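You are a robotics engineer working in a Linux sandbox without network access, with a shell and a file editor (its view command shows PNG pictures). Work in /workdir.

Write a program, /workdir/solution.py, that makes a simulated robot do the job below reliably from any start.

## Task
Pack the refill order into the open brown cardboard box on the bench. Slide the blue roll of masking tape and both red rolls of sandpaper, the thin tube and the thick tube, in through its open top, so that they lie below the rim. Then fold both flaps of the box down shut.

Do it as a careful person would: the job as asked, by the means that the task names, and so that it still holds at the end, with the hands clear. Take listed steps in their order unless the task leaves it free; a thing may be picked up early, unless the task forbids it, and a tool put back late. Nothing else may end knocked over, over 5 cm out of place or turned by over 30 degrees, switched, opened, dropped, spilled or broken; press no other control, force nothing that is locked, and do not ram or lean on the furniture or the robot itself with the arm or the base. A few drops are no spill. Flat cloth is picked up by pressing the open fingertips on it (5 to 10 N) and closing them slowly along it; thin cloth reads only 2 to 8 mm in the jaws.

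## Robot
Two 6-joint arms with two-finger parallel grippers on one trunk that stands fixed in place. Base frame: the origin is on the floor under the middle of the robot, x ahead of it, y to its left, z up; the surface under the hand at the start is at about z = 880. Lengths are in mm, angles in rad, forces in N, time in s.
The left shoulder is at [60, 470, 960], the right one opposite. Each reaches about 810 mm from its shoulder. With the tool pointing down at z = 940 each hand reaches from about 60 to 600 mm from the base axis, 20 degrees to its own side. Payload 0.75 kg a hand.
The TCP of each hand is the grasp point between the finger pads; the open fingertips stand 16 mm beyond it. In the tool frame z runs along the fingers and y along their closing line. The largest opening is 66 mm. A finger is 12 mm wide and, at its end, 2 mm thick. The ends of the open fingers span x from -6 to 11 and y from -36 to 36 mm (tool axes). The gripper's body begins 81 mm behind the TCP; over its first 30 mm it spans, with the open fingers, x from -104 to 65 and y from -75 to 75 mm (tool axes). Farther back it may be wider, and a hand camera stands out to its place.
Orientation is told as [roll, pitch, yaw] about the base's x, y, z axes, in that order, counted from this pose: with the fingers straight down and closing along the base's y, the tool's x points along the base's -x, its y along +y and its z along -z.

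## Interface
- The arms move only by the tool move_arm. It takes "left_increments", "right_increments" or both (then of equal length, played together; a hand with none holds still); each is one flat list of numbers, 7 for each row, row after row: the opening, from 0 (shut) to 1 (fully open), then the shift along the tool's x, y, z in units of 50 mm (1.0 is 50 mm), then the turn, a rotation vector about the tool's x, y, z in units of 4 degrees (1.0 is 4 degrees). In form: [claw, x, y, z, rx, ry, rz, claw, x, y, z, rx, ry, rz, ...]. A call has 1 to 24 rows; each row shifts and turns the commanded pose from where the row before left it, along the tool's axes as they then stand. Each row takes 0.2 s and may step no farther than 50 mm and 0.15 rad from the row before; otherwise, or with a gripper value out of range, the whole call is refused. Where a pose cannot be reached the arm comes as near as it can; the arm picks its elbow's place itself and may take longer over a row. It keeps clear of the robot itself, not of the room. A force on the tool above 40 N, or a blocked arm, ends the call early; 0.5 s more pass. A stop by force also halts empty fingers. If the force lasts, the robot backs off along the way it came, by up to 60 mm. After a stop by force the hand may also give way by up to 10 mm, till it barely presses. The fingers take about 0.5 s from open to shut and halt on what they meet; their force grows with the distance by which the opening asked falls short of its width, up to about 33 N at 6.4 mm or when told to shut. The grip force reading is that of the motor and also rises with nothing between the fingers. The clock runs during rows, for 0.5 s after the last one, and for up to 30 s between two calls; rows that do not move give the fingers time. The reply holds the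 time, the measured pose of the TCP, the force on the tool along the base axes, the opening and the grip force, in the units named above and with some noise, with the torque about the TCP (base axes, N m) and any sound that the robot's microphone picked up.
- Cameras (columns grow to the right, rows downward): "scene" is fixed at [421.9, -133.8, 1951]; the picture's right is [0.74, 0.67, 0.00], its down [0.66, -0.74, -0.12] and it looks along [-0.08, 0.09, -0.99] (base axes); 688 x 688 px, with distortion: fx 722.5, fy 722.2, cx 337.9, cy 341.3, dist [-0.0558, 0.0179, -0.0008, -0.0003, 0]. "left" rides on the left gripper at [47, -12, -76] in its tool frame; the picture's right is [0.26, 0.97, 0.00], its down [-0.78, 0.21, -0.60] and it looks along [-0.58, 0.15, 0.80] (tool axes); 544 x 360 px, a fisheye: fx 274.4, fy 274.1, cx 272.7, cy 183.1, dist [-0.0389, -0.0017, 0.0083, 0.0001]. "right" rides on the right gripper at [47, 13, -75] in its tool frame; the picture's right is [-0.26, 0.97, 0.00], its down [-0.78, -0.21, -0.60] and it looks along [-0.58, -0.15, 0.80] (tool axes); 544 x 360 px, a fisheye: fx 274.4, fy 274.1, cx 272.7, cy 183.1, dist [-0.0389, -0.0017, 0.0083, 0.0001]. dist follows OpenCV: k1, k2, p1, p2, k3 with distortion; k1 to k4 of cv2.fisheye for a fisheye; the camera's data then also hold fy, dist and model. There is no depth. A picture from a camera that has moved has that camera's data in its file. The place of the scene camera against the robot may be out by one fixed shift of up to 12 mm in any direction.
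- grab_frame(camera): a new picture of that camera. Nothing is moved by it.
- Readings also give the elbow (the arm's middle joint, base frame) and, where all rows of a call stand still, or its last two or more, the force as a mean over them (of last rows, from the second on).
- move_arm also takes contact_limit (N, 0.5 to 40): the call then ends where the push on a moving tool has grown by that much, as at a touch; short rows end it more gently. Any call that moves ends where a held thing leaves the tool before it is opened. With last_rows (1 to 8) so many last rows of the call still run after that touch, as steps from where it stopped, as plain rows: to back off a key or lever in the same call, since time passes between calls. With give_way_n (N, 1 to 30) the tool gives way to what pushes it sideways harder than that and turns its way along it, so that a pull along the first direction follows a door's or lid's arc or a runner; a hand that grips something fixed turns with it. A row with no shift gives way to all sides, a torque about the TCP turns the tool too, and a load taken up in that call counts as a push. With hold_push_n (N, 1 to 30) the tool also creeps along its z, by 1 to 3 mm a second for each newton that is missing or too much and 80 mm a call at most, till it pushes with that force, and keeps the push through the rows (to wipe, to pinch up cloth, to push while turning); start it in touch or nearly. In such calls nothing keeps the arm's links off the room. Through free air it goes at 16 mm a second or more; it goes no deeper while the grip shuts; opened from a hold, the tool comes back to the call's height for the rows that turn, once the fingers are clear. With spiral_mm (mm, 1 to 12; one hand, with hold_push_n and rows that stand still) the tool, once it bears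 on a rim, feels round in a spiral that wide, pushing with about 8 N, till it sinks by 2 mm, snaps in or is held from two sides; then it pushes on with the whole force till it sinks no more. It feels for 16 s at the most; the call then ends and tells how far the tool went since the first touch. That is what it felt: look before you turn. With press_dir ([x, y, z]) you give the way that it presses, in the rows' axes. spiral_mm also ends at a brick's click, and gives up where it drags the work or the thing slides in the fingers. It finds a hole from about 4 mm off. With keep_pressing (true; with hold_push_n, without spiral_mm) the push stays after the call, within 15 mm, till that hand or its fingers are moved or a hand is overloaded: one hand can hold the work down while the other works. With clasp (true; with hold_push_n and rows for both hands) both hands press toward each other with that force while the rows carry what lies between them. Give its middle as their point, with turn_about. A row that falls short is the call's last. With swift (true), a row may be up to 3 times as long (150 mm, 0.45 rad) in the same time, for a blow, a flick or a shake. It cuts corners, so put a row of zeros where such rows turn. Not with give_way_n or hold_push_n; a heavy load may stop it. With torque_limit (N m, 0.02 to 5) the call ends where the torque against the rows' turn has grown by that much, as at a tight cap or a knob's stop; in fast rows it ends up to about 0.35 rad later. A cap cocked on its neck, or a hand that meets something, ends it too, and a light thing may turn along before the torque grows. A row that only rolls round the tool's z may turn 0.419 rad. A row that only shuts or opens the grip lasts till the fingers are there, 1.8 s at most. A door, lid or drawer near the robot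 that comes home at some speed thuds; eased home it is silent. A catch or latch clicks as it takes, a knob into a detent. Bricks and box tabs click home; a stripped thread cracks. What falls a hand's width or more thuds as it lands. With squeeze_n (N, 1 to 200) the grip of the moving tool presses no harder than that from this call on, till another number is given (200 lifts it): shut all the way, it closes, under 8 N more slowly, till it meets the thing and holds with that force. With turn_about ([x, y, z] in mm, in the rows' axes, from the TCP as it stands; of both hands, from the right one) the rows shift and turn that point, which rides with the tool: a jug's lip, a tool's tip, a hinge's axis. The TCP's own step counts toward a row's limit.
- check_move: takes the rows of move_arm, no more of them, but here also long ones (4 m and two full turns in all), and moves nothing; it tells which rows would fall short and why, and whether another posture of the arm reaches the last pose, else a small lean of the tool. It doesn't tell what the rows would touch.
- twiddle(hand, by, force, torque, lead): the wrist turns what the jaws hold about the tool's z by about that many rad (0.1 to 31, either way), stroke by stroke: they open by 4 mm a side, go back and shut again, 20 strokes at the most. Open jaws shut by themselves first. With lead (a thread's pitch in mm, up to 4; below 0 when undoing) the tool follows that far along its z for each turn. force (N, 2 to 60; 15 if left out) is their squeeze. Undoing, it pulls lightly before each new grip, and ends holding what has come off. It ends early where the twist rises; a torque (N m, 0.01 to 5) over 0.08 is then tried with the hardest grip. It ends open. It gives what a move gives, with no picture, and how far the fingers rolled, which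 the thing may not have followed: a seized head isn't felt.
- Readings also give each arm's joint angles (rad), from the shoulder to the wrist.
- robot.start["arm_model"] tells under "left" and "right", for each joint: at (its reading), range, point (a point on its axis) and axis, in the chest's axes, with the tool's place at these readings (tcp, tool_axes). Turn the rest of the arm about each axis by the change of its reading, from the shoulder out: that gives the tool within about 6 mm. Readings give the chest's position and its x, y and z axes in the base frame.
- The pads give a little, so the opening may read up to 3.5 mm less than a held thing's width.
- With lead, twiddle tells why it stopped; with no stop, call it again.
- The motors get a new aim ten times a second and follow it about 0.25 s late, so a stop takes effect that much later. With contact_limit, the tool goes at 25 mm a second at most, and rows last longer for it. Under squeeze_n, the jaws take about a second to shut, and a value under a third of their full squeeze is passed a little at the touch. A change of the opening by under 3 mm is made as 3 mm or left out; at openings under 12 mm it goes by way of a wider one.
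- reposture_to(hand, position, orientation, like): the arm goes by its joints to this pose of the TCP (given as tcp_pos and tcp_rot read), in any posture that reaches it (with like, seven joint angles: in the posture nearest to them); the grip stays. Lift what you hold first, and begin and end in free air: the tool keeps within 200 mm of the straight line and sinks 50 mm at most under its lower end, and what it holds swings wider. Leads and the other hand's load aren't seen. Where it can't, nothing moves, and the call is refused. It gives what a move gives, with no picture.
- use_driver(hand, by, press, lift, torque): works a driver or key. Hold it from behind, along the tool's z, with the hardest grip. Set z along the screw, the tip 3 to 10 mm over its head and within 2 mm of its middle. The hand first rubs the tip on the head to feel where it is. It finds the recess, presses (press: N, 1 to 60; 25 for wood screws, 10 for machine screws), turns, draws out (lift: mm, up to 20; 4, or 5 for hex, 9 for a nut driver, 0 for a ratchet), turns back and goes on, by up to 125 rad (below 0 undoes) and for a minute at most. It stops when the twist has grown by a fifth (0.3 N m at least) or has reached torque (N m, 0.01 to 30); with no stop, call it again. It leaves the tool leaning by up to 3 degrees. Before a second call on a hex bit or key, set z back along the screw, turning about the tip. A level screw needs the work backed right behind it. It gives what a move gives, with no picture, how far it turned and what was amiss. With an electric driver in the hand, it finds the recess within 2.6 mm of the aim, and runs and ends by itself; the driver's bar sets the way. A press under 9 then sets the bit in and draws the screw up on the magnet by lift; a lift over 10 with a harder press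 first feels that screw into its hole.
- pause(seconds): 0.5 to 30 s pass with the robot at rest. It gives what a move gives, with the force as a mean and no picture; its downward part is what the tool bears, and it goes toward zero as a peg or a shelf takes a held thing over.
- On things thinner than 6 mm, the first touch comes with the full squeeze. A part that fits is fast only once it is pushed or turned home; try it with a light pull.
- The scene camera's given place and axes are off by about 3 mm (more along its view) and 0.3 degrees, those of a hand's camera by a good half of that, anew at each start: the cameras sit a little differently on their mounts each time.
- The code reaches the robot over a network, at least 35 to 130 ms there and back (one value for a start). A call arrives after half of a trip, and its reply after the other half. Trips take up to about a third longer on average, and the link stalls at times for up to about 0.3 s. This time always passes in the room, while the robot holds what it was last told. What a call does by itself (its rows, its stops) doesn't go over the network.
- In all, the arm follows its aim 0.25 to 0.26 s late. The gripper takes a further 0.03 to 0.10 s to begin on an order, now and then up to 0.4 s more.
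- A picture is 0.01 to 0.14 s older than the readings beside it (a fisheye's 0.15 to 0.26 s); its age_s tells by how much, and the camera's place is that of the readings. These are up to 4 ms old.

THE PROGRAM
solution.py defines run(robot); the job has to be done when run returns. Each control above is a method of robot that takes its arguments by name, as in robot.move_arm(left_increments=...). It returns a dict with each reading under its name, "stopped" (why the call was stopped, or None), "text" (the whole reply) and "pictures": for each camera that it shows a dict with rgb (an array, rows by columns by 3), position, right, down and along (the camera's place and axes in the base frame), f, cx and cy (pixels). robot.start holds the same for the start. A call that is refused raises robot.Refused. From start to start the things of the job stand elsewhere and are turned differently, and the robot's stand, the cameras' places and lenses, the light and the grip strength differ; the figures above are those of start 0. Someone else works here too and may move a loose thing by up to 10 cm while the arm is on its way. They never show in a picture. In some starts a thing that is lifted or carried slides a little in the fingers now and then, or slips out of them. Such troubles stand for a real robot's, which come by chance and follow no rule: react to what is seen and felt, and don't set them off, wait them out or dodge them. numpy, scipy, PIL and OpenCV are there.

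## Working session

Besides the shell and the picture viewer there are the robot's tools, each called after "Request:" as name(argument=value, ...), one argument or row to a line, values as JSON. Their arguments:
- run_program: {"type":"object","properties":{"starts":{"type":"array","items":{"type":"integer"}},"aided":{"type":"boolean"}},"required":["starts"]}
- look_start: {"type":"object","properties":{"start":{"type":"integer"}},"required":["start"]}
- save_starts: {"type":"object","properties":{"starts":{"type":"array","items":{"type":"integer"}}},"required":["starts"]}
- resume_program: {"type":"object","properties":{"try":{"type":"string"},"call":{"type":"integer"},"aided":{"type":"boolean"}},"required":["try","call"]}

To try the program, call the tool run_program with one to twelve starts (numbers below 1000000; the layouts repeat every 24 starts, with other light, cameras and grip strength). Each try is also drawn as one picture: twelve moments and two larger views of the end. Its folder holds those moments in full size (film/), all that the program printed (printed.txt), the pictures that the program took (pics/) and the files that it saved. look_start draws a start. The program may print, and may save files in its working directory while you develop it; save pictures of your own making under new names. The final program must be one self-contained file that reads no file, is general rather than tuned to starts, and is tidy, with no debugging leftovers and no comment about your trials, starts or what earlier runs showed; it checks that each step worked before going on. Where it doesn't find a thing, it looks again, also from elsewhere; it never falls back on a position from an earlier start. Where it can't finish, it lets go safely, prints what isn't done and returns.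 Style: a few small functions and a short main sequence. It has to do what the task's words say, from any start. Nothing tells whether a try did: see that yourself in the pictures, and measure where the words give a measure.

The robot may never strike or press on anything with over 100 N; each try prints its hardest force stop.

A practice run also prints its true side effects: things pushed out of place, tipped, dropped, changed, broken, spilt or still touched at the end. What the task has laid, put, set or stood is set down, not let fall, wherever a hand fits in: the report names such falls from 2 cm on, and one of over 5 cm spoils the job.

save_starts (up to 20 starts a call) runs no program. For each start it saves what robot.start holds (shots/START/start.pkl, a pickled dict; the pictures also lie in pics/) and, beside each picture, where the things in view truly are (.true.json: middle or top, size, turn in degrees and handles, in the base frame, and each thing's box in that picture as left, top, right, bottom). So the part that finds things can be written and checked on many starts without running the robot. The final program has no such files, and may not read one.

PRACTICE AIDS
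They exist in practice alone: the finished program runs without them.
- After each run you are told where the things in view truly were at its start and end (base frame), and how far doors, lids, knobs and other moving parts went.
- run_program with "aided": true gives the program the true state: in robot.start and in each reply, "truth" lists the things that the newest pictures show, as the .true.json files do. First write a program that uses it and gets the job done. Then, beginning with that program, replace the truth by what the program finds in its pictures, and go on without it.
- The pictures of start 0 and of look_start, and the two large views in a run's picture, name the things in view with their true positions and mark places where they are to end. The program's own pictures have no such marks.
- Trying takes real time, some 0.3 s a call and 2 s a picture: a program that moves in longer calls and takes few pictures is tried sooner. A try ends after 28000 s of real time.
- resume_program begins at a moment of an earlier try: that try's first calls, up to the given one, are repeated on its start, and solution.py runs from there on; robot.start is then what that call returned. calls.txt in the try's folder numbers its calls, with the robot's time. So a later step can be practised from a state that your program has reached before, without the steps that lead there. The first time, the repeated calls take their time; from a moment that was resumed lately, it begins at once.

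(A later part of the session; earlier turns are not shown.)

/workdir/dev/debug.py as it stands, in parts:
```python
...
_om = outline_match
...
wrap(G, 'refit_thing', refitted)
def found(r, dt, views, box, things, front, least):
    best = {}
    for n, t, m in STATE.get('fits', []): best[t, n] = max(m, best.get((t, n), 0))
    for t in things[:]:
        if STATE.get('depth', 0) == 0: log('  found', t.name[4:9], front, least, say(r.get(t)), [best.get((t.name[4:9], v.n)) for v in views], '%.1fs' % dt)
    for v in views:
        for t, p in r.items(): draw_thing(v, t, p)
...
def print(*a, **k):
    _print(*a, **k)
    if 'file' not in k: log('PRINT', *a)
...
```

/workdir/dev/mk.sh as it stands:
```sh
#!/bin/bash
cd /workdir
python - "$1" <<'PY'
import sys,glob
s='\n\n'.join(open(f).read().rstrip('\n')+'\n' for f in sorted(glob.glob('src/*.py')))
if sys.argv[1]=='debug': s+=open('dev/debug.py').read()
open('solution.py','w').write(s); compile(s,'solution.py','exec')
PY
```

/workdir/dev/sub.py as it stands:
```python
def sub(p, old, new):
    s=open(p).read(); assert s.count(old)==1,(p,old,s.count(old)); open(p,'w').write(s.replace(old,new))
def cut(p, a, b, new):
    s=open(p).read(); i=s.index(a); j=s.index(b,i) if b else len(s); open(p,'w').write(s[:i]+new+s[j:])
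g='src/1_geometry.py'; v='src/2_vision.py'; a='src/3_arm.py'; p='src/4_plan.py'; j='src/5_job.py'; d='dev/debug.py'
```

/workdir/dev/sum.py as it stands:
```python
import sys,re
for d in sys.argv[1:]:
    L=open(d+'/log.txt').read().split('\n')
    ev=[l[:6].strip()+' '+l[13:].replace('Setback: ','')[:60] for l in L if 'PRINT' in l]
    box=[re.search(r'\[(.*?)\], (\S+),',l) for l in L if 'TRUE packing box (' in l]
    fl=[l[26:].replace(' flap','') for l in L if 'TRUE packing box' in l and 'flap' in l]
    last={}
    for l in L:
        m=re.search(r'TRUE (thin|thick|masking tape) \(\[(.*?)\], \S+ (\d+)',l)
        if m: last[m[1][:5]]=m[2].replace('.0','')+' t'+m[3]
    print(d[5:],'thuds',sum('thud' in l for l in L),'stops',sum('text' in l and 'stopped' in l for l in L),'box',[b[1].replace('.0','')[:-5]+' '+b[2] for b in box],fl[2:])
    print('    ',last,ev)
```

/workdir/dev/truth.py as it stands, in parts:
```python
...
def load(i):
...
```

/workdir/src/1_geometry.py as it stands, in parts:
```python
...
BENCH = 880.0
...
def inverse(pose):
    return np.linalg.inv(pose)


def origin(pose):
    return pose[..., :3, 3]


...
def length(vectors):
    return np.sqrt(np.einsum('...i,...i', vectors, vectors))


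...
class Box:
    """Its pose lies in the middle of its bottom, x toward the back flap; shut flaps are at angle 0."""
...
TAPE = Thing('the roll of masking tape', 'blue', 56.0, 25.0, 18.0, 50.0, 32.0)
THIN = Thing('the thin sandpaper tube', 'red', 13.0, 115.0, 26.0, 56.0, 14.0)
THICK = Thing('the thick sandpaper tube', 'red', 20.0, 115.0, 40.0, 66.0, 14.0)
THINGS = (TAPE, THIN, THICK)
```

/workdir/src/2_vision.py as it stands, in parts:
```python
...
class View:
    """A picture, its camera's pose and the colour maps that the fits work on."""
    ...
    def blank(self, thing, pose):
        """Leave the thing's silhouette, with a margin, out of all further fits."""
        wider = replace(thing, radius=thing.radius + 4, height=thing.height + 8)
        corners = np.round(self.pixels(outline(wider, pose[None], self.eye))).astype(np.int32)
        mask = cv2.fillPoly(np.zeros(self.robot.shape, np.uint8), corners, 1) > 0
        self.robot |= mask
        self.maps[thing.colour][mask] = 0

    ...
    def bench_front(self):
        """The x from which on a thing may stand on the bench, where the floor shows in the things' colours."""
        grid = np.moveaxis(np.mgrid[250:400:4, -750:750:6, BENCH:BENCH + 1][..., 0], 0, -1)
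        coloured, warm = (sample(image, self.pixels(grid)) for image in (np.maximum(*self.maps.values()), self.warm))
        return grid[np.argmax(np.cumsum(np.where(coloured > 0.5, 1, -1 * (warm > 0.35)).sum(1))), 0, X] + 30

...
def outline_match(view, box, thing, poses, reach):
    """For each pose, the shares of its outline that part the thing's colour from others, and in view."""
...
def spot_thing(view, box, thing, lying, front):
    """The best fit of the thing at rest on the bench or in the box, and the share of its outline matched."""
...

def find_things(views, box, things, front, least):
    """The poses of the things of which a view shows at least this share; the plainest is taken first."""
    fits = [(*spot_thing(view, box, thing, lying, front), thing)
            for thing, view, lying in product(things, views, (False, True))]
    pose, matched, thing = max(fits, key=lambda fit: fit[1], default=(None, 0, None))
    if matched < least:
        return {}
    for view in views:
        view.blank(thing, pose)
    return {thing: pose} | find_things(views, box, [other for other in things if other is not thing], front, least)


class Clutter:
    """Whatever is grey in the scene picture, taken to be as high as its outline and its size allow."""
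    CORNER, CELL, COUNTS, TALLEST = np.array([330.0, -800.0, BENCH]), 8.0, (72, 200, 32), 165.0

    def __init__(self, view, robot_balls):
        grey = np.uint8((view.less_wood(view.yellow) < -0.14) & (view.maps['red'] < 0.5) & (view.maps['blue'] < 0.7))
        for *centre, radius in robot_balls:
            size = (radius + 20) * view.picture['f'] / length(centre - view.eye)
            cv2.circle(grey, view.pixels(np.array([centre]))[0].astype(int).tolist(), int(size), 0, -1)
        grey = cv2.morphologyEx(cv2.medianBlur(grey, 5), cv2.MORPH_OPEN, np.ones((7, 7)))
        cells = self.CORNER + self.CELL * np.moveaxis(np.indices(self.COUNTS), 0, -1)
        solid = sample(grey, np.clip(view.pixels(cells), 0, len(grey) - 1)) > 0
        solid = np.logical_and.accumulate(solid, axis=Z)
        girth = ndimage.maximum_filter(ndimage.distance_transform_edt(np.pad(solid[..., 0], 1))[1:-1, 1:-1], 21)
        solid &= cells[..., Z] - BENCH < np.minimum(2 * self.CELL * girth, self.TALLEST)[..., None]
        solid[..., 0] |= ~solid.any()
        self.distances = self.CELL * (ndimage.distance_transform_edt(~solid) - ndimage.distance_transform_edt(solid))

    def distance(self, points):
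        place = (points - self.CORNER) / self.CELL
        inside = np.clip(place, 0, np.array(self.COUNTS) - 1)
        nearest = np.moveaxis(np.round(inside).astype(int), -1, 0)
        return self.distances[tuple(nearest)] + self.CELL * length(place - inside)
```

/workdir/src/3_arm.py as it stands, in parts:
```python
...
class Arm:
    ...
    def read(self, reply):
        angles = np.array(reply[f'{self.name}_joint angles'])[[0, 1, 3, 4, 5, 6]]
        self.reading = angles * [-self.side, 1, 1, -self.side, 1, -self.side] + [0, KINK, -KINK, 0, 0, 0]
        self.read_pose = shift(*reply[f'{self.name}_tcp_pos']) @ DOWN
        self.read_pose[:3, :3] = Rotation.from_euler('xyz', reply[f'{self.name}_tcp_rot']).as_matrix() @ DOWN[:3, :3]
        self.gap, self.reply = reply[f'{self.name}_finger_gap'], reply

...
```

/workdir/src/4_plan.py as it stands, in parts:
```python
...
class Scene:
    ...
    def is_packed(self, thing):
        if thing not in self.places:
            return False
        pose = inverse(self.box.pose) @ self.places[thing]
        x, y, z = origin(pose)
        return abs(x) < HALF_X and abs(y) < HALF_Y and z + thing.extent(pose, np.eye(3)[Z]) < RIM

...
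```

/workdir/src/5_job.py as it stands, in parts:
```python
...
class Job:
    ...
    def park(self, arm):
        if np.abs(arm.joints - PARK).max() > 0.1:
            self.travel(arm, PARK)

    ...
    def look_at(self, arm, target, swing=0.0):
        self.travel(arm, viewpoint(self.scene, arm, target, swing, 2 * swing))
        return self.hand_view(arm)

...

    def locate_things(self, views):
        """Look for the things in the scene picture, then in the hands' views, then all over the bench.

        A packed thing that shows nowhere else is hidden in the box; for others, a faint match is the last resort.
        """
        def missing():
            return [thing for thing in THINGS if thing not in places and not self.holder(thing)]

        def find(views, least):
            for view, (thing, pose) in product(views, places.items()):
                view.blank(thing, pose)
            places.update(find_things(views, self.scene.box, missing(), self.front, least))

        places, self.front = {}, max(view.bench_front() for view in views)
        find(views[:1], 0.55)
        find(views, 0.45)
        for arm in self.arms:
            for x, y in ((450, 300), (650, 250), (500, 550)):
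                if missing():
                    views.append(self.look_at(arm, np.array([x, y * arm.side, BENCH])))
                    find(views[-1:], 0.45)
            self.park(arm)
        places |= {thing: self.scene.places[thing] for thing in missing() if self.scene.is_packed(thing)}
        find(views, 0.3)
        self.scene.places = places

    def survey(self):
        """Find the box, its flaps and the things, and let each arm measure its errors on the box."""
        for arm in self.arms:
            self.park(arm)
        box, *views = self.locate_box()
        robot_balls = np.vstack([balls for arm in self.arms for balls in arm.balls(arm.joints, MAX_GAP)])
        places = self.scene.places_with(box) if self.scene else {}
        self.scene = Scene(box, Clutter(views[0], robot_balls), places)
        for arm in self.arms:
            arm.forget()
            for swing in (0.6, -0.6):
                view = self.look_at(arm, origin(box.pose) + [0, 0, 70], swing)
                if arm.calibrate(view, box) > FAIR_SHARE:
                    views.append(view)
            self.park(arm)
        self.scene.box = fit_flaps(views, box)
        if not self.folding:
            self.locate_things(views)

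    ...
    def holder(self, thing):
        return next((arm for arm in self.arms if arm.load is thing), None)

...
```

```bash
cd /workdir && python dev/sum.py runs/016_start*; cat dev/lg.sh; grep -E "==|found|refit|TRUE (thin|thick|mask)|PRINT|plan |grip" runs/016_start33/log.txt | cut -c1-200 | head -120
```

```text
016_start27 thuds 0 stops 1 box ['470, 70 -90.0', '466, 68 -90.0'] ['front 115.1', 'front -0.0', 'back -0.0']
     {'thin': '500, 14, 897 t90', 'thick': '448, 72, 904 t90', 'maski': '505, 130, 896 t0'} ['205.8 the thin sandpaper tube slipped out of the fingers.', '716.4 Done: all three things are in the box and both flaps are shu']
016_start28 thuds 1 stops 0 box ['470, 70 -90.0', '471, 70 -90.0'] ['front -0.0', 'back -0.0']
     {'thin': '446, 17, 897 t90', 'thick': '509, 41, 904 t90', 'maski': '440, 128, 896 t0'} ['625.7 Done: all three things are in the box and both flaps are shu']
016_start29 thuds 2 stops 0 box ['520, 20 -90.0'] ['front -0.0', 'back -0.0']
     {'thin': '545, 30, 897 t90', 'thick': '581, -21, 904 t90', 'maski': '490, 74, 896 t0'} ['663.5 Done: all three things are in the box and both flaps are shu']
016_start30 thuds 0 stops 0 box ['470, 20 -90.0', '474, 22 -90.0'] ['front 115.1', 'front -0.0', 'back -0.0']
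     {'thin': '500, -30, 897 t90', 'thick': '432, 21, 904 t90', 'maski': '502, 83, 896 t0'} ['84.0 the roll of masking tape is no longer where it was.', '705.6 Done: all three things are in the box and both flaps are shu']
016_start32 thuds 0 stops 0 box ['470, 70 -90.0', '468, 71 -90.0', '469, 71 -90.0', '468, 71 -90.0'] ['front -0.0', 'back -0.0']
     {'thin': '503, 20, 897 t90', 'thick': '434, 72, 904 t90', 'maski': '499, 128, 896 t0'} ['615.2 Done: all three things are in the box and both flaps are shu']
016_start33 thuds 0 stops 0 box ['520, 20 -90.0'] []
     {'thin': '555, 32, 897 t90', 'thick': '580, -29, 904 t90', 'maski': '488, 71, 896 t0'} ['480.6 the thin sandpaper tube is no longer where it was.', '556.3 the thin sandpaper tube is no longer where it was.', '632.5 the thin sandpaper tube is no longer where it was.', '709.2 the thin sandpaper tube is no longer where it was.', '785.8 the thin sandpaper tube is no longer where it was.', '846.2 Not done: the thin sandpaper tube is not in the box; the fro']
016_start34 thuds 2 stops 0 box ['470, -30 -90.0'] ['front -0.0', 'back -0.0']
     {'thin': '505, -79, 897 t90', 'thick': '434, -58, 904 t90', 'maski': '498, 28, 896 t0'} ['601.6 Done: all three things are in the box and both flaps are shu']
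016_start36 thuds 0 stops 0 box ['470, -30 -90.0'] ['front -0.0', 'back -0.0']
     {'thin': '504, -81, 897 t90', 'thick': '439, -70, 904 t90', 'maski': '496, 28, 896 t0'} ['602.6 Done: all three things are in the box and both flaps are shu']
#!/bin/bash
# short log
grep -v "  go [lr]\|  cal \|== survey\|  grip" /workdir/runs/$1/log.txt | cut -c1-${2:-190}
   1.6 == survey
  11.9   TRUE thin ([490.0, -247.0, 893.0], 0.0, 90)
  11.9   TRUE thick ([544.0, -232.0, 937.0], 113.0, 0)
  11.9   TRUE masking tape ([449.0, 309.0, 892.0], 157.0, 0)
  66.8   found roll  352.0 0.55 [449.8 314.8 892.5] axis [  0.   0. 100.] [0.96] 3.5s
  66.8   found thin  352.0 0.55 [ 492.5 -245.4  893. ] axis [ -0. 100.   0.] [0.91] 3.5s
  66.8   found thick 352.0 0.55 [ 547.1 -229.6  937.5] axis [  0.   0. 100.] [0.76] 3.5s
  66.8 == pack the roll of masking tape
  66.8 == line_up left the roll of masking tape
  66.8   plan roll  l 2.46 at [-32.7  45.9] [ 10.2   6.3 -17.8] 17.0 walls [24. 11.  9.] things 87 strain 0.00 pickcost 0.16 4.8s
  77.9   grip l 50.0 50.0 0.2
  87.5   refit pic 6 roll  [448.4 312.3 891.2] axis [  0.   0. 100.] by [-1.4 -2.5 -1.3] [0. 0. 0.] matched 0.93 of 1.00 OK
  90.7   refit pic 7 roll  [448.1 312.6 891. ] axis [  0.   0. 100.] by [-0.3  0.3 -0.1] [0. 0. 0.] matched 0.85 of 1.00 OK
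  97.5   grip l 0 15.5 33.3
 125.1   TRUE masking tape ([485.0, 62.0, 1076.0], 53.0, 22)
 125.1   refit pic 8 roll  [ 484.    66.8 1075.5] axis [-22.  27.  94.] by [ 0.2 -0.1 13.7] [-1.9  5.2 -1.3] matched 0.68 of 0.71 OK
 125.1   plan roll  l 2.21 at [-33.3  52.3] [13.9 -2.3 -3.1] 5.0 walls [15. 16.  8.] things 110 strain 0.00 pickcost 0.00 1.5s
 125.1   TRUE masking tape ([485.0, 62.0, 1075.0], 53.0, 22)
 125.1 == set_down left 
 144.0   grip l 30.0 30.3 0.1
 147.3 == survey
 159.2   TRUE masking tape ([488.0, 71.0, 896.0], 58.0, 0)
 210.6   found roll  352.0 0.55 [490.5  75.7 892.5] axis [  0.   0. 100.] [0.81] 3.4s
 210.6   found thin  352.0 0.55 [ 492.4 -245.4  893. ] axis [ -0. 100.   0.] [0.92] 3.4s
 210.6   found thick 352.0 0.55 [ 547.  -229.4  937.5] axis [  0.   0. 100.] [0.76] 3.4s
 210.6 == pack the thin sandpaper tube
 210.6 == line_up right the thin sandpaper tube
 210.6   plan thin  r 1.67 at [31.  12.4] [65.7 -1.8 27.7] -42.0 walls [38. 14. 30.] things 6 strain 0.00 pickcost 0.32 3.2s
 219.7   grip r 56.0 55.9 0.0
 227.3   refit pic 15 thin  [ 492.9 -244.   886.5] axis [ -0. 100.   0.] by [ 0.5  1.4 -6.5] [0.  0.  0.2] matched 0.86 of 1.00 OK
 230.6   refit pic 16 thin  [ 492.  -245.4  888.4] axis [ -0. 100.   0.] by [-0.9 -1.4  1.9] [0. 0. 0.] matched 0.82 of 1.00 OK
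 238.5   grip r 0 24.4 12.0
 250.5   TRUE thin ([539.0, 21.0, 1117.0], -25.0, 104)
 250.5   refit pic 17 thin  [ 540.9   23.6 1116. ] axis [38. 89. 26.] by [ 1.5  0.5 -0.2] [-0.   0.9 -0.2] matched 0.61 of 0.95 OK
 250.5   plan thin  r 1.32 at [32.  14.4] [66.2 -1.8 29.9] -42.0 walls [40. 16. 29.] things 6 strain 0.00 pickcost 0.00 0.7s
 250.5 == set_down right 
 265.1   grip r 38.0 38.5 0.0
 268.9 == survey
 284.0   TRUE thin ([556.0, 32.0, 897.0], -24.0, 90)
 333.1   found roll  352.0 0.55 [491.3  75.  892.5] axis [  0.   0. 100.] [0.76] 2.6s
 333.1   found thin  352.0 0.55 [557.8  36.3 893. ] axis [40. 92.  0.] [0.75] 2.6s
 333.1   found thick 352.0 0.55 [ 547.3 -229.4  937.5] axis [  0.   0. 100.] [0.75] 2.6s
 333.1 == pack the thick sandpaper tube
 333.1 == line_up right the thick sandpaper tube
 333.1   plan thick r 0.81 at [ 54.2 -47.4] [-101.6   23.8  -14. ] 22.0 walls [14. 12. 12.] things 5 strain 0.00 pickcost 0.22 1.2s
 339.0   grip r 66.0 65.9 0.0
 349.5   refit pic 24 thick [ 550.5 -228.1  932.9] axis [  0.   0. 100.] by [ 3.2  1.2 -4.6] [0. 0. 0.] matched 0.63 of 0.77 OK
 352.8   refit pic 25 thick [ 546.4 -229.9  934.1] axis [  0.   0. 100.] by [-4.1 -1.8  1.3] [0. 0. 0.] matched 0.57 of 0.72 OK
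 360.5   grip r 0 37.0 12.5
 377.4   TRUE thick ([555.0, -38.0, 1134.0], -20.0, 104)
 377.4   refit pic 26 thick [ 558.3  -41.  1132. ] axis [-16. -95. -26.] by [-0.   1.3 -7.3] [-1.4  0.9 -0.5] matched 0.48 of 0.69 OK
 377.4   plan thick r 1.00 at [ 49.3 -47.7] [-99.5  24.9 -16.5] 15.0 walls [17. 12. 12.] things 4 strain 0.00 pickcost 0.00 0.5s
 377.4   TRUE thick ([556.0, -38.0, 1134.0], -20.0, 104)
 377.4 == set_down right 
 393.5   grip r 52.0 52.2 0.0
 397.3 == survey
 411.8   TRUE thin ([555.0, 32.0, 897.0], -24.0, 90)
 411.8   TRUE thick ([580.0, -29.0, 904.0], -11.0, 90)
 464.0   found roll  352.0 0.55 [491.4  75.  892.5] axis [  0.   0. 100.] [0.77] 3.7s
 464.0   found thin  352.0 0.55 [571.   65.4 937.5] axis [  0.   0. 100.] [0.64] 3.7s
 464.0   found thick 352.0 0.55 [581.6 -26.  900. ] axis [20. 98.  0.] [0.67] 3.7s
 464.0 == pack the thin sandpaper tube
 464.0 == line_up left the thin sandpaper tube
 464.0   plan thin  l 1.29 at [  7.7 -57.5] [-78.5 -10.6  43.2] -42.0 walls [46. 17.  5.] things -2 strain 0.00 pickcost 0.52 1.7s
 472.1   grip l 56.0 56.2 0.1
 480.6   refit pic 33 thin  [560.   58.4 946.1] axis [  -0.   -0. -100.] by [-11.   -7.    8.6] [-0.  0. -0.] matched 0.23 of 1.00 NONE
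 480.6 PRINT Setback: the thin sandpaper tube is no longer where it was.
 480.6 == survey
 540.5   found roll  352.0 0.55 [491.6  75.5 892.5] axis [  0.   0. 100.] [0.77] 3.3s
 540.5   found thin  352.0 0.55 [570.9  65.1 937.5] axis [  0.   0. 100.] [0.64] 3.3s
 540.5   found thick 352.0 0.55 [581.3 -25.5 900. ] axis [19. 98.  0.] [0.66] 3.3s
 540.5 == pack the thin sandpaper tube
 540.5 == line_up left the thin sandpaper tube
 540.5   plan thin  l 1.11 at [  7.6 -57.4] [-78.2 -10.4  41.3] -42.0 walls [46. 17.  5.] things -2 strain 0.00 pickcost 0.37 1.5s
 547.8   grip l 56.0 56.2 0.1
 556.3   refit pic 39 thin  [562.1  49.2 934.4] axis [  -0.   -0. -100.] by [ -8.8 -15.9  -3.1] [0. 0. 0.] matched 0.22 of 0.99 NONE
 556.3 PRINT Setback: the thin sandpaper tube is no longer where it was.
 556.3 == survey
 618.0   found roll  352.0 0.55 [491.3  75.  892.5] axis [  0.   0. 100.] [0.77] 2.7s
 618.0   found thin  352.0 0.55 [571.   65.2 937.5] axis [  0.   0. 100.] [0.64] 2.7s
 618.0   found thick 352.0 0.55 [581.3 -26.  900. ] axis [19. 98.  0.] [0.67] 2.7s
 618.0 == pack the thin sandpaper tube
 618.0 == line_up left the thin sandpaper tube
 618.0   plan thin  l 1.28 at [  7.6 -57.5] [-78.5 -10.7  43.2] -42.0 walls [46. 17.  5.] things -2 strain 0.00 pickcost 0.52 1.2s
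 623.9   grip l 56.0 56.2 0.0
 632.5   refit pic 45 thin  [561.7  57.  943.5] axis [  -0.   -0. -100.] by [-9.3 -8.1  6. ] [0. 0. 0.] matched 0.23 of 1.00 NONE
 632.5 PRINT Setback: the thin sandpaper tube is no longer where it was.
 632.5 == survey
 693.4   found roll  352.0 0.55 [491.3  75.2 892.5] axis [  0.   0. 100.] [0.77] 3.5s
 693.4   found thin  352.0 0.55 [570.9  65.3 937.5] axis [  0.   0. 100.] [0.63] 3.5s
 693.4   found thick 352.0 0.55 [581.6 -26.  900. ] axis [20. 98.  0.] [0.66] 3.5s
 693.4 == pack the thin sandpaper tube
 693.4 == line_up left the thin sandpaper tube
 693.4   plan thin  l 1.16 at [  7.4 -57.5] [-78.2 -10.6  41.2] -42.0 walls [46. 17.  5.] things -2 strain 0.00 pickcost 0.42 1.6s
 700.7   grip l 56.0 56.2 0.0
 709.2   refit pic 51 thin  [561.4  51.8 939.1] axis [  -0.   -0. -100.] by [ -9.5 -13.5   1.6] [0. 0. 0.] matched 0.22 of 0.99 NONE
 709.2 PRINT Setback: the thin sandpaper tube is no longer where it was.
 709.2 == survey
 769.5   found roll  352.0 0.55 [491.2  75.  892.5] axis [  0.   0. 100.] [0.76] 3.7s
 769.5   found thin  352.0 0.55 [571.1  65.2 937.5] axis [  0.   0. 100.] [0.64] 3.7s
 769.5   found thick 352.0 0.55 [581.6 -26.3 900. ] axis [20. 98.  0.] [0.66] 3.7s
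 769.5 == pack the thin sandpaper tube
 769.5 == line_up left the thin sandpaper tube
 769.5   plan thin  l 1.26 at [  7.5 -57.5] [-78.5 -10.7  43.1] -42.0 walls [46. 17.  5.] things -2 strain 0.00 pickcost 0.50 1.6s
 777.1   grip l 56.0 56.2 0.1
 785.8   refit pic 57 thin  [562.   59.1 946.8] axis [  -0.   -0. -100.] by [-9.1 -6.1  9.3] [0. 0. 0.] matched 0.23 of 1.00 NONE
 785.8 PRINT Setback: the thin sandpaper tube is no longer where it was.
 785.8 == survey
 846.2   found roll  352.0 0.55 [491.3  75.  892.5] axis [  0.   0. 100.] [0.78] 2.8s
 846.2   found thin  352.0 0.55 [571.   65.  937.5] axis [  0.   0. 100.] [0.63] 2.8s
 846.2   found thick 352.0 0.55 [581.5 -25.9 900. ] axis [20. 98.  0.] [0.66] 2.8s
 846.2 PRINT Not done: the thin sandpaper tube is not in the box; the front flap is not shut; the back flap is not shut.
```

```bash
cd /workdir && cat dev/mont.py; python - <<'EOF'
import cv2,numpy as np
r='runs/016_start33/o/'
a=cv2.imread(r+'28.jpg'); print(a.shape)
import glob
ims=[cv2.imread(r+f'{n:02d}.jpg') for n in range(27,34)]
print([i.shape for i in ims])
EOF
python dev/mont.py runs/016_start33 28 29 30 31 32 33
```

```text
import sys,cv2,numpy as np
d=sys.argv[1]; ims=[]
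for n in sys.argv[2:]:
    im=cv2.imread(f'{d}/o/{int(n):02d}.jpg')
    if im.shape[0]>400: im=cv2.resize(im,(544,544),interpolation=cv2.INTER_AREA)
    im=np.pad(im,((0,0),(0,0),(0,0))); cv2.putText(im,n,(5,20),0,.7,(255,255,255),2); ims.append(im)
rows=[]
for i in range(0,len(ims),3):
    r=ims[i:i+3]; h=max(x.shape[0] for x in r)
    r=[np.pad(x,((0,h-x.shape[0]),(0,0),(0,0))) for x in r]+[np.zeros((h,544,3),np.uint8)]*(3-len(r))
    rows.append(np.hstack(r))
cv2.imwrite('/workdir/dev/z.png',np.vstack(rows))
(688, 688, 3)
[(688, 688, 3), (688, 688, 3), (360, 544, 3), (360, 544, 3), (360, 544, 3), (360, 544, 3), (360, 544, 3)]
```

View /workdir/dev/z.png

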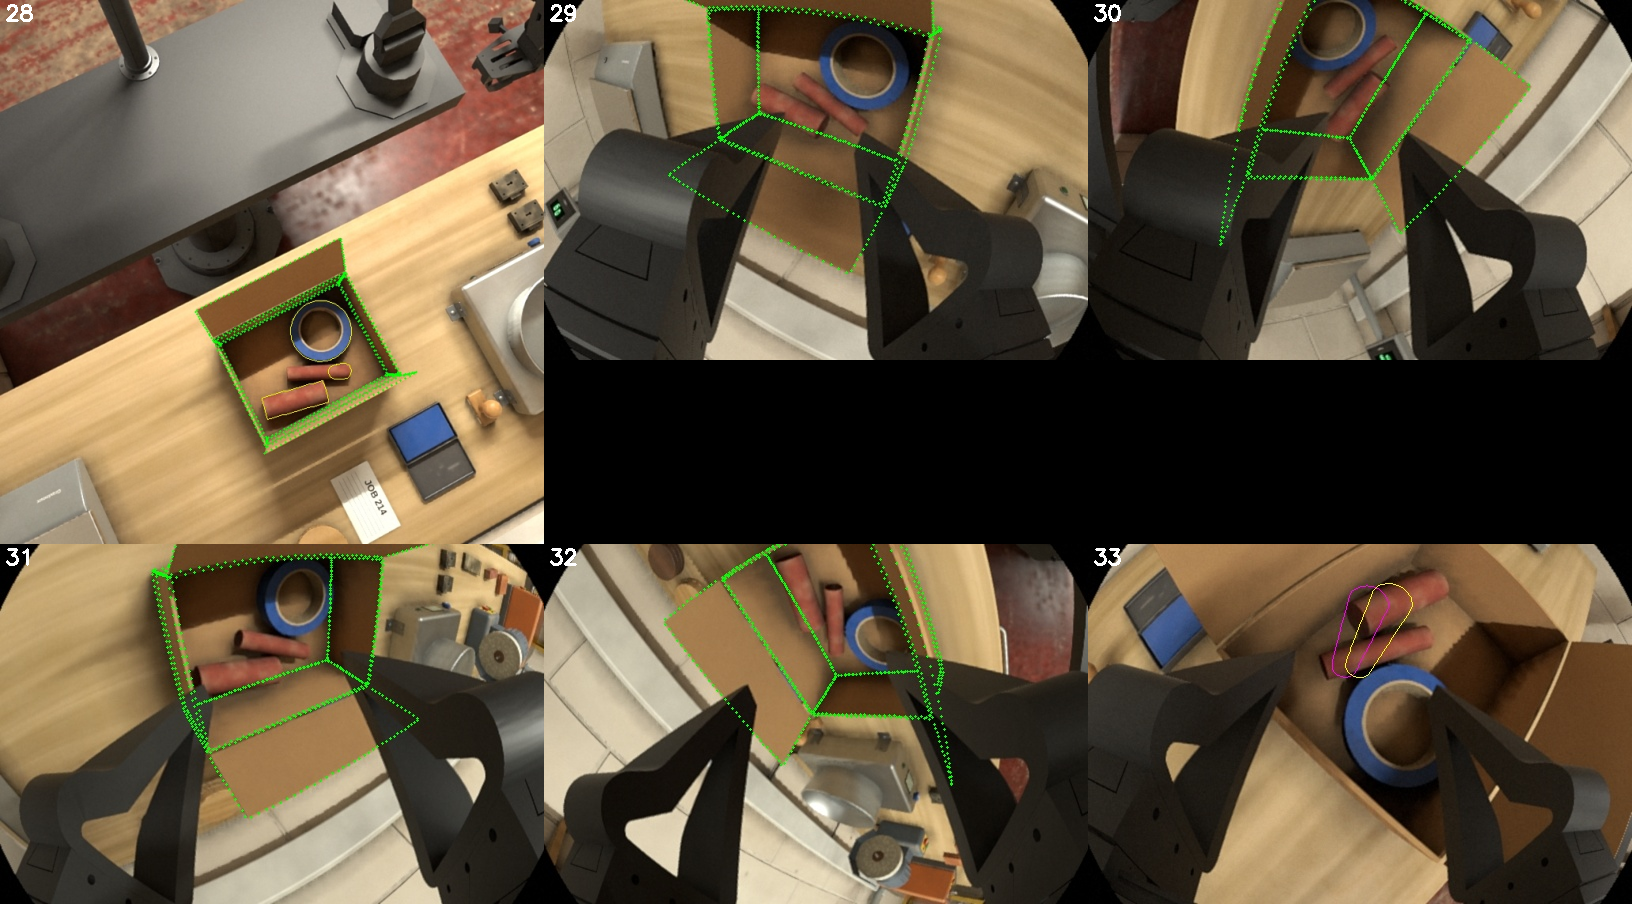

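```bash
cd /workdir && python - <<'EOF'
exec(open('dev/sub.py').read())
cut(v,'def find_things(','class Clutter','''def find_things(views, box, things, front, least):
    """The poses of the things of which a view shows at least this share; what all views bear out is taken first."""
    def support(fit):
        matched, visible = np.sum([outline_match(view, box, fit[0], fit[1][None], 4.0) for view in views], (0, 2))
        return matched - 0.4 * visible

    fits = [(thing, *spot_thing(view, box, thing, lying, front))
            for thing, view, lying in product(things, views, (False, True))]
    thing, pose, _ = max((fit for fit in fits if fit[2] >= least), key=support, default=(None, None, 0))
    if thing is None:
        return {}
    for view in views:
        view.blank(thing, pose)
    return {thing: pose} | find_things(views, box, [other for other in things if other is not thing], front, least)


''')
EOF
cat > dev/t33.py <<'EOF'
exec(open('dev/t24.py').read().split("if __name__")[0])
if os.environ.get('PATCH'): exec(open(os.environ['PATCH']).read())
NAMES={TAPE:'masking tape',THIN:'thin',THICK:'thick'}
for run in sys.argv[1:]:
    D=[d for d in pickle.load(open(run+'/dump.pkl','rb')) if d[0]=='flaps']
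    seen=set()
    for k,(_,vs,bp,fl,truth) in enumerate(D):
        key=str([truth.get(n) for n in NAMES.values()])
        if key in seen or min(fl)<.3 or k==1: continue
        seen.add(key); box=Box(bp,fl); views=[]
        for pic,vp in vs:
            v=View(pic); v.pose=vp; views.append(v)
        off=origin(bp)[:2]-np.array(truth['packing box'][0][:2]) if 'packing box' in truth else 0
        t0=time.time(); pl=find_things(views,box,list(THINGS),max(v.bench_front() for v in views),0.45); s=''
        for th,n in NAMES.items():
            if th not in pl: s+=f' {n[:5]} MISSING'; continue
            e=origin(pl[th])-truth[n][0]; e[:2]-=off
            m=np.array([outline_match(View(p),box,th,(View(p).pose@inverse(vp)@pl[th])[None],4.0) for p,vp in []])
            s+=f' {n[:5]} {e.round().astype(int)}'+(' BAD' if length(e)>12 else '')
        print(run[5:],k,s,'%.0fs'%(time.time()-t0),flush=True)
EOF
export OMP_NUM_THREADS=1
(python dev/t33.py runs/016_start33 runs/016_start{27,28,29,30,32,34,36} runs/015_start{36,43,24,26} > /tmp/a.log 2>&1 &
python dev/t33.py runs/014_* runs/013_start1[2-6] > /tmp/b.log 2>&1 ; wait); cat /tmp/a.log /tmp/b.log
```

```text
Still running in the background as job /tmp/bash_jobs.1000/f875fa77a6a1 (pid 5643).
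```

```bash
cd /workdir; sleep 120; ls /tmp/bash_jobs.1000/f875fa77a6a1; cat /tmp/a.log /tmp/b.log
```

```text
pid
rc
stderr
stdout
waiter
016_start33 0  maski [-3  3  0] thin [-1 -1  0] thick [0 0 0] 14s
016_start33 2  maski [ 0  2 -4] thin [ 3  0 -4] thick [0 0 0] 17s
016_start33 3  maski [ 0  2 -4] thin [ 0  2 -4] thick [ 3 -2 -4] 21s
016_start27 0  maski [-1  2  0] thin [1 1 0] thick [0 1 0] 18s
016_start27 2  maski [ 2  0 -4] thin [0 1 0] thick [0 1 0] 19s
016_start27 3  maski [ 1  1 -4] thin [ 3  4 -4] thick [0 2 0] 20s
016_start27 4  maski [ 2  0 -4] thin [ 2 -1 -4] thick [-5  4 -4] 17s
016_start28 0  maski [2 4 0] thin [ 0 -1  0] thick [2 2 0] 14s
016_start28 2  maski [ 3  1 -4] thin [ 2  7 -4] thick [2 4 0] 17s
016_start28 3  maski [-1  6 -4] thin [ 2  4 -4] thick [ 3 -2 -4] 19s
016_start29 0  maski [6 2 0] thin [ 0 -2  0] thick [6 1 0] 19s
016_start29 2  maski [ 1  2 -4] thin [ 2  2 -4] thick [2 1 0] 20s
016_start29 3  maski [ 1  2 -4] thin [ 2  1 -4] thick [ 3 -5 -4] 20s
016_start30 0  maski [0 6 0] thin [1 0 0] thick [-1 -1  0] 15s
016_start30 2  maski [ 1  1 -4] thin [-1 -1  0] thick [-1 -1  0] 13s
016_start30 3  maski [ 0  1 -4] thin [ 3  3 -4] thick [-1 -1  0] 16s
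016_start30 4  maski [-2  6 -4] thin [ 4  4 -4] thick [-1  2 -4] 19s
016_start32 0  maski [-1  2  0] thin [-1  2  0] thick [-1 -2  0] 16s
016_start32 2  maski [-2  3 -4] thin [ 0 -2 -4] thick [-2  1  0] 19s
016_start32 3  maski [-2  3 -4] thin [ 1 -2 -4] thick [ 0  2 -4] 19s
016_start34 0  maski [-1  2  0] thin [0 1 0] thick [ 2 -1  0] 16s
016_start34 2  maski [ 1  1 -4] thin [ 3 -3 -4] thick [-2  0  0] 13s
016_start34 3  maski [ 1  3 -4] thin [ 3 -3 -4] thick [-1  1 -4] 17s
016_start36 0  maski [0 0 0] thin [0 1 0] thick [-3  3  0] 19s
016_start36 2  maski [ 0  1 -4] thin [ 4 -4 -4] thick [-3  4  0] 19s
016_start36 3  maski [ 0  1 -4] thin [ 5 -2 -4] thick [-1  1 -4] 19s
015_start36 0  maski [0 0 0] thin [0 1 0] thick [-3  3  0] 14s
015_start36 2  maski [ 1 -3 -4] thin [ 5 -7 -4] thick [-152   88  -37] BAD 14s
015_start43 0  maski [0 4 0] thin [ 2 -2  0] thick [-2  1  0] 17s
015_start43 2  maski [ 3  1 -4] thin [ 3  2 -4] thick [-2  1  0] 15s
015_start43 3  maski [ 0  2 -4] thin [ 4  3 -4] thick [-1  1 -4] 17s
015_start24 0  maski [1 4 0] thin [-1 -3  0] thick [0 0 0] 14s
015_start24 2  maski [ 0  2 -4] thin [-1 -1  0] thick [ 0 -1  0] 18s
015_start24 3  maski [ 0  2 -4] thin [-1 -2  0] thick [ 1 -2  0] 15s
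015_start24 4  maski [ 0  3 -4] thin [ 2  3 -4] thick [0 0 0] 18s
015_start24 5  maski [ 0  3 -4] thin [-2  1 -4] thick [ 0  1 -4] 17s
015_start26 0  maski [-1  1  0] thin [0 0 0] thick [-1  3  0] 14s
015_start26 2  maski [ 3  1 -4] thin [ 2 -2  0] thick [-2  4  0] 11s
015_start26 3  maski [ 0  3 -4] thin [ 3  2 -4] thick [-1  4  0] 14s
015_start26 4  maski [ 0  2 -4] thin [ 2 -1 -4] thick [-1 -4 -4] 14s
014_start1 0  maski [-2  1  0] thin [ 1 -1  0] thick [0 1 0] 15s
014_start1 2  maski [ 1  3 -4] thin [-1  2 -4] thick [0 1 0] 18s
014_start1 3  maski [ 2  2 -4] thin [ 0  1 -4] thick [ 4  3 -4] 22s
014_start18 0  maski [-2  1  0] thin [0 0 0] thick [-1  1  0] 17s
014_start18 2  maski [ 1  1 -4] thin [ 3  1 -4] thick [-1  1  0] 20s
014_start18 3  maski [ 2  1 -4] thin [ 3  0 -4] thick [ 0  1 -4] 19s
014_start19 0  maski [1 5 0] thin [-1 -1  0] thick [-1  2  0] 15s
014_start19 2  maski [ 0  1 -4] thin [1 0 0] thick [-1  3  0] 15s
014_start19 3  maski [ 3  3 -4] thin [ 4  2 -4] thick [-1  3  0] 17s
014_start19 4  maski [ 1  2 -4] thin [ 2  1 -4] thick [-3  1 -4] 19s
014_start20 0  maski [1 1 0] thin [ 0 -1  0] thick [ 1 -2  0] 17s
014_start20 2  maski [ 5 -1 -4] thin [ 3  0 -4] thick [ 1 -2  0] 19s
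014_start20 3  maski [ 1 -2 -4] thin [ 1 -1 -4] thick [-1 -2 -4] 19s
014_start21 0  maski [-1  2  0] thin [-1 -3  0] thick [-1 -1  0] 18s
014_start21 2  maski [ 0  2 -4] thin [ 3  1 -4] thick [-1 -1  0] 16s
014_start21 3  maski [-1  2 -4] thin [ 3  1 -4] thick [-1  0 -4] 17s
014_start22 0  maski [2 0 0] thin [-2  1  0] thick [-2  1  0] 17s
014_start22 2  maski [-1  2 -4] thin [-1  1 -4] thick [-2  1  0] 18s
014_start22 3  maski [ 2  1 -4] thin [ 0  0 -4] thick [ 2 -2 -4] 19s
014_start23 0  maski [-2  1  0] thin [0 1 0] thick [0 0 0] 17s
014_start23 2  maski [ 2  2 -4] thin [ 4  5 -4] thick [0 0 0] 17s
014_start23 3  maski [ 2  3 -4] thin [ 6  7 -4] thick [-1  1 -4] 15s
013_start12 0  maski [-1  0  0] thin [ 0 -2  0] thick [-1  2  0] 16s
013_start12 2  maski [ 3 -1 -4] thin [ 3 -3 -4] thick [-1  3  0] 17s
013_start12 3  maski [ 3 -3 -4] thin [ 3 -4 -4] thick [-1 -2 -4] 19s
013_start13 0  maski [-2  1  0] thin [1 0 0] thick [-1  2  0] 19s
013_start13 2  maski [ 1  1 -4] thin [ 4  3 -4] thick [-2  2  0] 19s
013_start13 3  maski [ 1  1 -4] thin [ 3  3 -4] thick [-1  0 -4] 17s
013_start14 2  maski [ 3  2 -4] thin [ 3  2 -4] thick [0 5 0] 14s
013_start14 3  maski [ 0  6 -4] thin [ 4  5 -4] thick [-1  4 -4] 16s
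013_start15 0  maski [0 3 0] thin [ 0 -1  0] thick [ 1 -2  0] 15s
013_start15 2  maski [ 2  0 -4] thin [ 3 -2 -4] thick [ 0 -2  0] 17s
013_start15 3  maski [ 2  1 -4] thin [ 3 -2 -4] thick [-1  1 -4] 18s
013_start16 0  maski [-1  3  0] thin [-2  1  0] thick [-1 -1  0] 16s
013_start16 2  maski [ 0  5 -4] thin [ 3  5 -4] thick [-1 -1  0] 17s
013_start16 3  maski [ 1  4 -4] thin [ 3  4 -4] thick [-1  1 -4] 16s
```

```bash
cd /workdir && python - <<'EOF'
exec(open('dev/sub.py').read())
cut(v,'def find_things(','class Clutter','''def find_things(views, box, things, front, least):
    """The poses of the things of which one view shows at least this share; what all views bear out best goes first."""
    fits = []
    for thing, view, lying in product(things, views, (False, True)):
        pose, share = spot_thing(view, box, thing, lying, front)
        if share >= least:
            matched, visible = np.sum([outline_match(other, box, thing, pose[None], 4.0) for other in views], (0, 2))
            fits.append((matched - 0.4 * visible, thing, pose))
    support, thing, pose = max(fits, key=lambda fit: fit[0], default=(0, None, None))
    if support <= 0:
        return {}
    for view in views:
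        view.blank(thing, pose)
    return {thing: pose} | find_things(views, box, [other for other in things if other is not thing], front, least)


''')
cut(j,'    def locate_things(','    def survey(','''    def locate_things(self, views):
        """Look for the things in these views, then all over the bench.

        A packed thing that shows nowhere else is hidden in the box; for others, a faint match is the last resort.
        """
        def missing():
            return [thing for thing in THINGS if thing not in places and not self.holder(thing)]

        def find(least):
            for thing, pose in places.items():
                views[-1].blank(thing, pose)
            places.update(find_things(views, self.scene.box, missing(), self.front, least))

        places, self.front = {}, max(view.bench_front() for view in views)
        find(0.45)
        for arm in self.arms:
            for x, y in ((450, 300), (650, 250), (500, 550)):
                if missing():
                    views.append(self.look_at(arm, np.array([x, y * arm.side, BENCH])))
                    find(0.45)
            self.park(arm)
        places |= {thing: self.scene.places[thing] for thing in missing() if self.scene.is_packed(thing)}
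        find(0.25)
        self.scene.places = places

''')
sub(d,"""def found(r, dt, views, box, things, front, least):
    best = {}""","""def found(r, dt, views, box, things, front, least):
    best = {}
    sup = {t: np.sum([_om(copy.copy(v).__class__(v.picture, v.pose @ inverse(_View0(v.picture))), box, t, p[None], 4.0) for v in []], 0) for t, p in []}""")
sub(d,"""
    sup = {t: np.sum([_om(copy.copy(v).__class__(v.picture, v.pose @ inverse(_View0(v.picture))), box, t, p[None], 4.0) for v in []], 0) for t, p in []}""","")
EOF
cat > /tmp/patch.py <<'EOF'
_src=open('src/2_vision.py').read(); _i=_src.index('def find_things('); _k=_src.index('class Clutter')
exec(_src[_i:_k].replace("    if support <= 0:","    print('   sup',thing and thing.name[4:9],'%.2f'%support,end='')\n    if support <= 0:"))
EOF
export OMP_NUM_THREADS=1
(PATCH=/tmp/patch.py python dev/t33.py runs/015_start36 runs/016_start33 runs/016_start29 > /tmp/a.log 2>&1 &
PATCH=/tmp/patch.py python dev/t33.py runs/014_start23 runs/013_start14 runs/012_start2 > /tmp/b.log 2>&1 ; wait); cat /tmp/a.log /tmp/b.log
```

```text
   sup thin  0.91   sup roll  0.81   sup thick 0.38   sup None 0.00015_start36 0  maski [0 0 0] thin [0 1 0] thick [-3  3  0] 15s
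   sup thin  0.91   sup roll  0.67   sup thick -0.97015_start36 2  maski [ 1 -3 -4] thin [ 5 -7 -4] thick MISSING 13s
   sup thin  1.84   sup thick 1.44   sup roll  0.94   sup None 0.00016_start33 0  maski [-3  4  0] thin [-1  0  0] thick [0 0 0] 17s
   sup thin  2.21   sup thick 1.22   sup roll  1.01   sup None 0.00016_start33 2  maski [ 0  2 -4] thin [ 2 -1 -4] thick [0 0 0] 17s
   sup thin  1.72   sup thick 1.82   sup roll  0.98   sup None 0.00016_start33 3  maski [ 0  2 -4] thin [ 0  2 -4] thick [ 3 -2 -4] 20s
   sup thin  1.70   sup thick 1.04   sup roll  0.78   sup None 0.00016_start29 0  maski [0 1 0] thin [0 0 0] thick [7 1 0] 20s
   sup thin  2.36   sup thick 1.43   sup roll  0.86   sup None 0.00016_start29 2  maski [ 1  2 -4] thin [ 2  2 -4] thick [2 1 0] 20s
   sup thin  2.22   sup thick 2.00   sup roll  0.96   sup None 0.00016_start29 3  maski [ 1  2 -4] thin [ 2  1 -4] thick [ 3 -5 -4] 20s
   sup thin  1.96   sup thick 1.41   sup roll  1.37   sup None 0.00014_start23 0  maski [-2  1  0] thin [0 1 0] thick [0 0 0] 18s
   sup thin  2.27   sup roll  1.82   sup thick 1.36   sup None 0.00014_start23 2  maski [ 2  2 -4] thin [ 4  6 -4] thick [0 0 0] 18s
   sup thin  2.04   sup roll  1.77   sup thick 1.42   sup None 0.00014_start23 3  maski [ 2  3 -4] thin [ 6  7 -4] thick [-1  1 -4] 18s
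   sup thin  1.85   sup roll  1.40   sup thick 0.45   sup None 0.00013_start14 2  maski [ 3  2 -4] thin [ 2  1 -4] thick [0 4 0] 18s
   sup thick 1.76   sup thin  1.51   sup roll  0.82   sup None 0.00013_start14 3  maski [ 0  6 -4] thin [ 4  5 -4] thick [-1  4 -4] 21s
   sup thin  1.98   sup thick 1.48   sup roll  1.17   sup None 0.00012_start2 0  maski [1 2 0] thin [ 0 -1  0] thick [0 1 0] 19s
   sup roll  2.01   sup thin  1.61   sup thick 1.17   sup None 0.00012_start2 2  maski [ 1  1 -4] thin [-3 -3 -4] thick [1 1 0] 20s
   sup roll  1.47   sup thin  1.18   sup thick 1.13   sup None 0.00012_start2 3  maski [ 4  2 -4] thin [ 2  1 -4] thick [-3  3 -4] 20s
```

```bash
cd /workdir && dev/mk.sh debug
```

```text
(no output)
```

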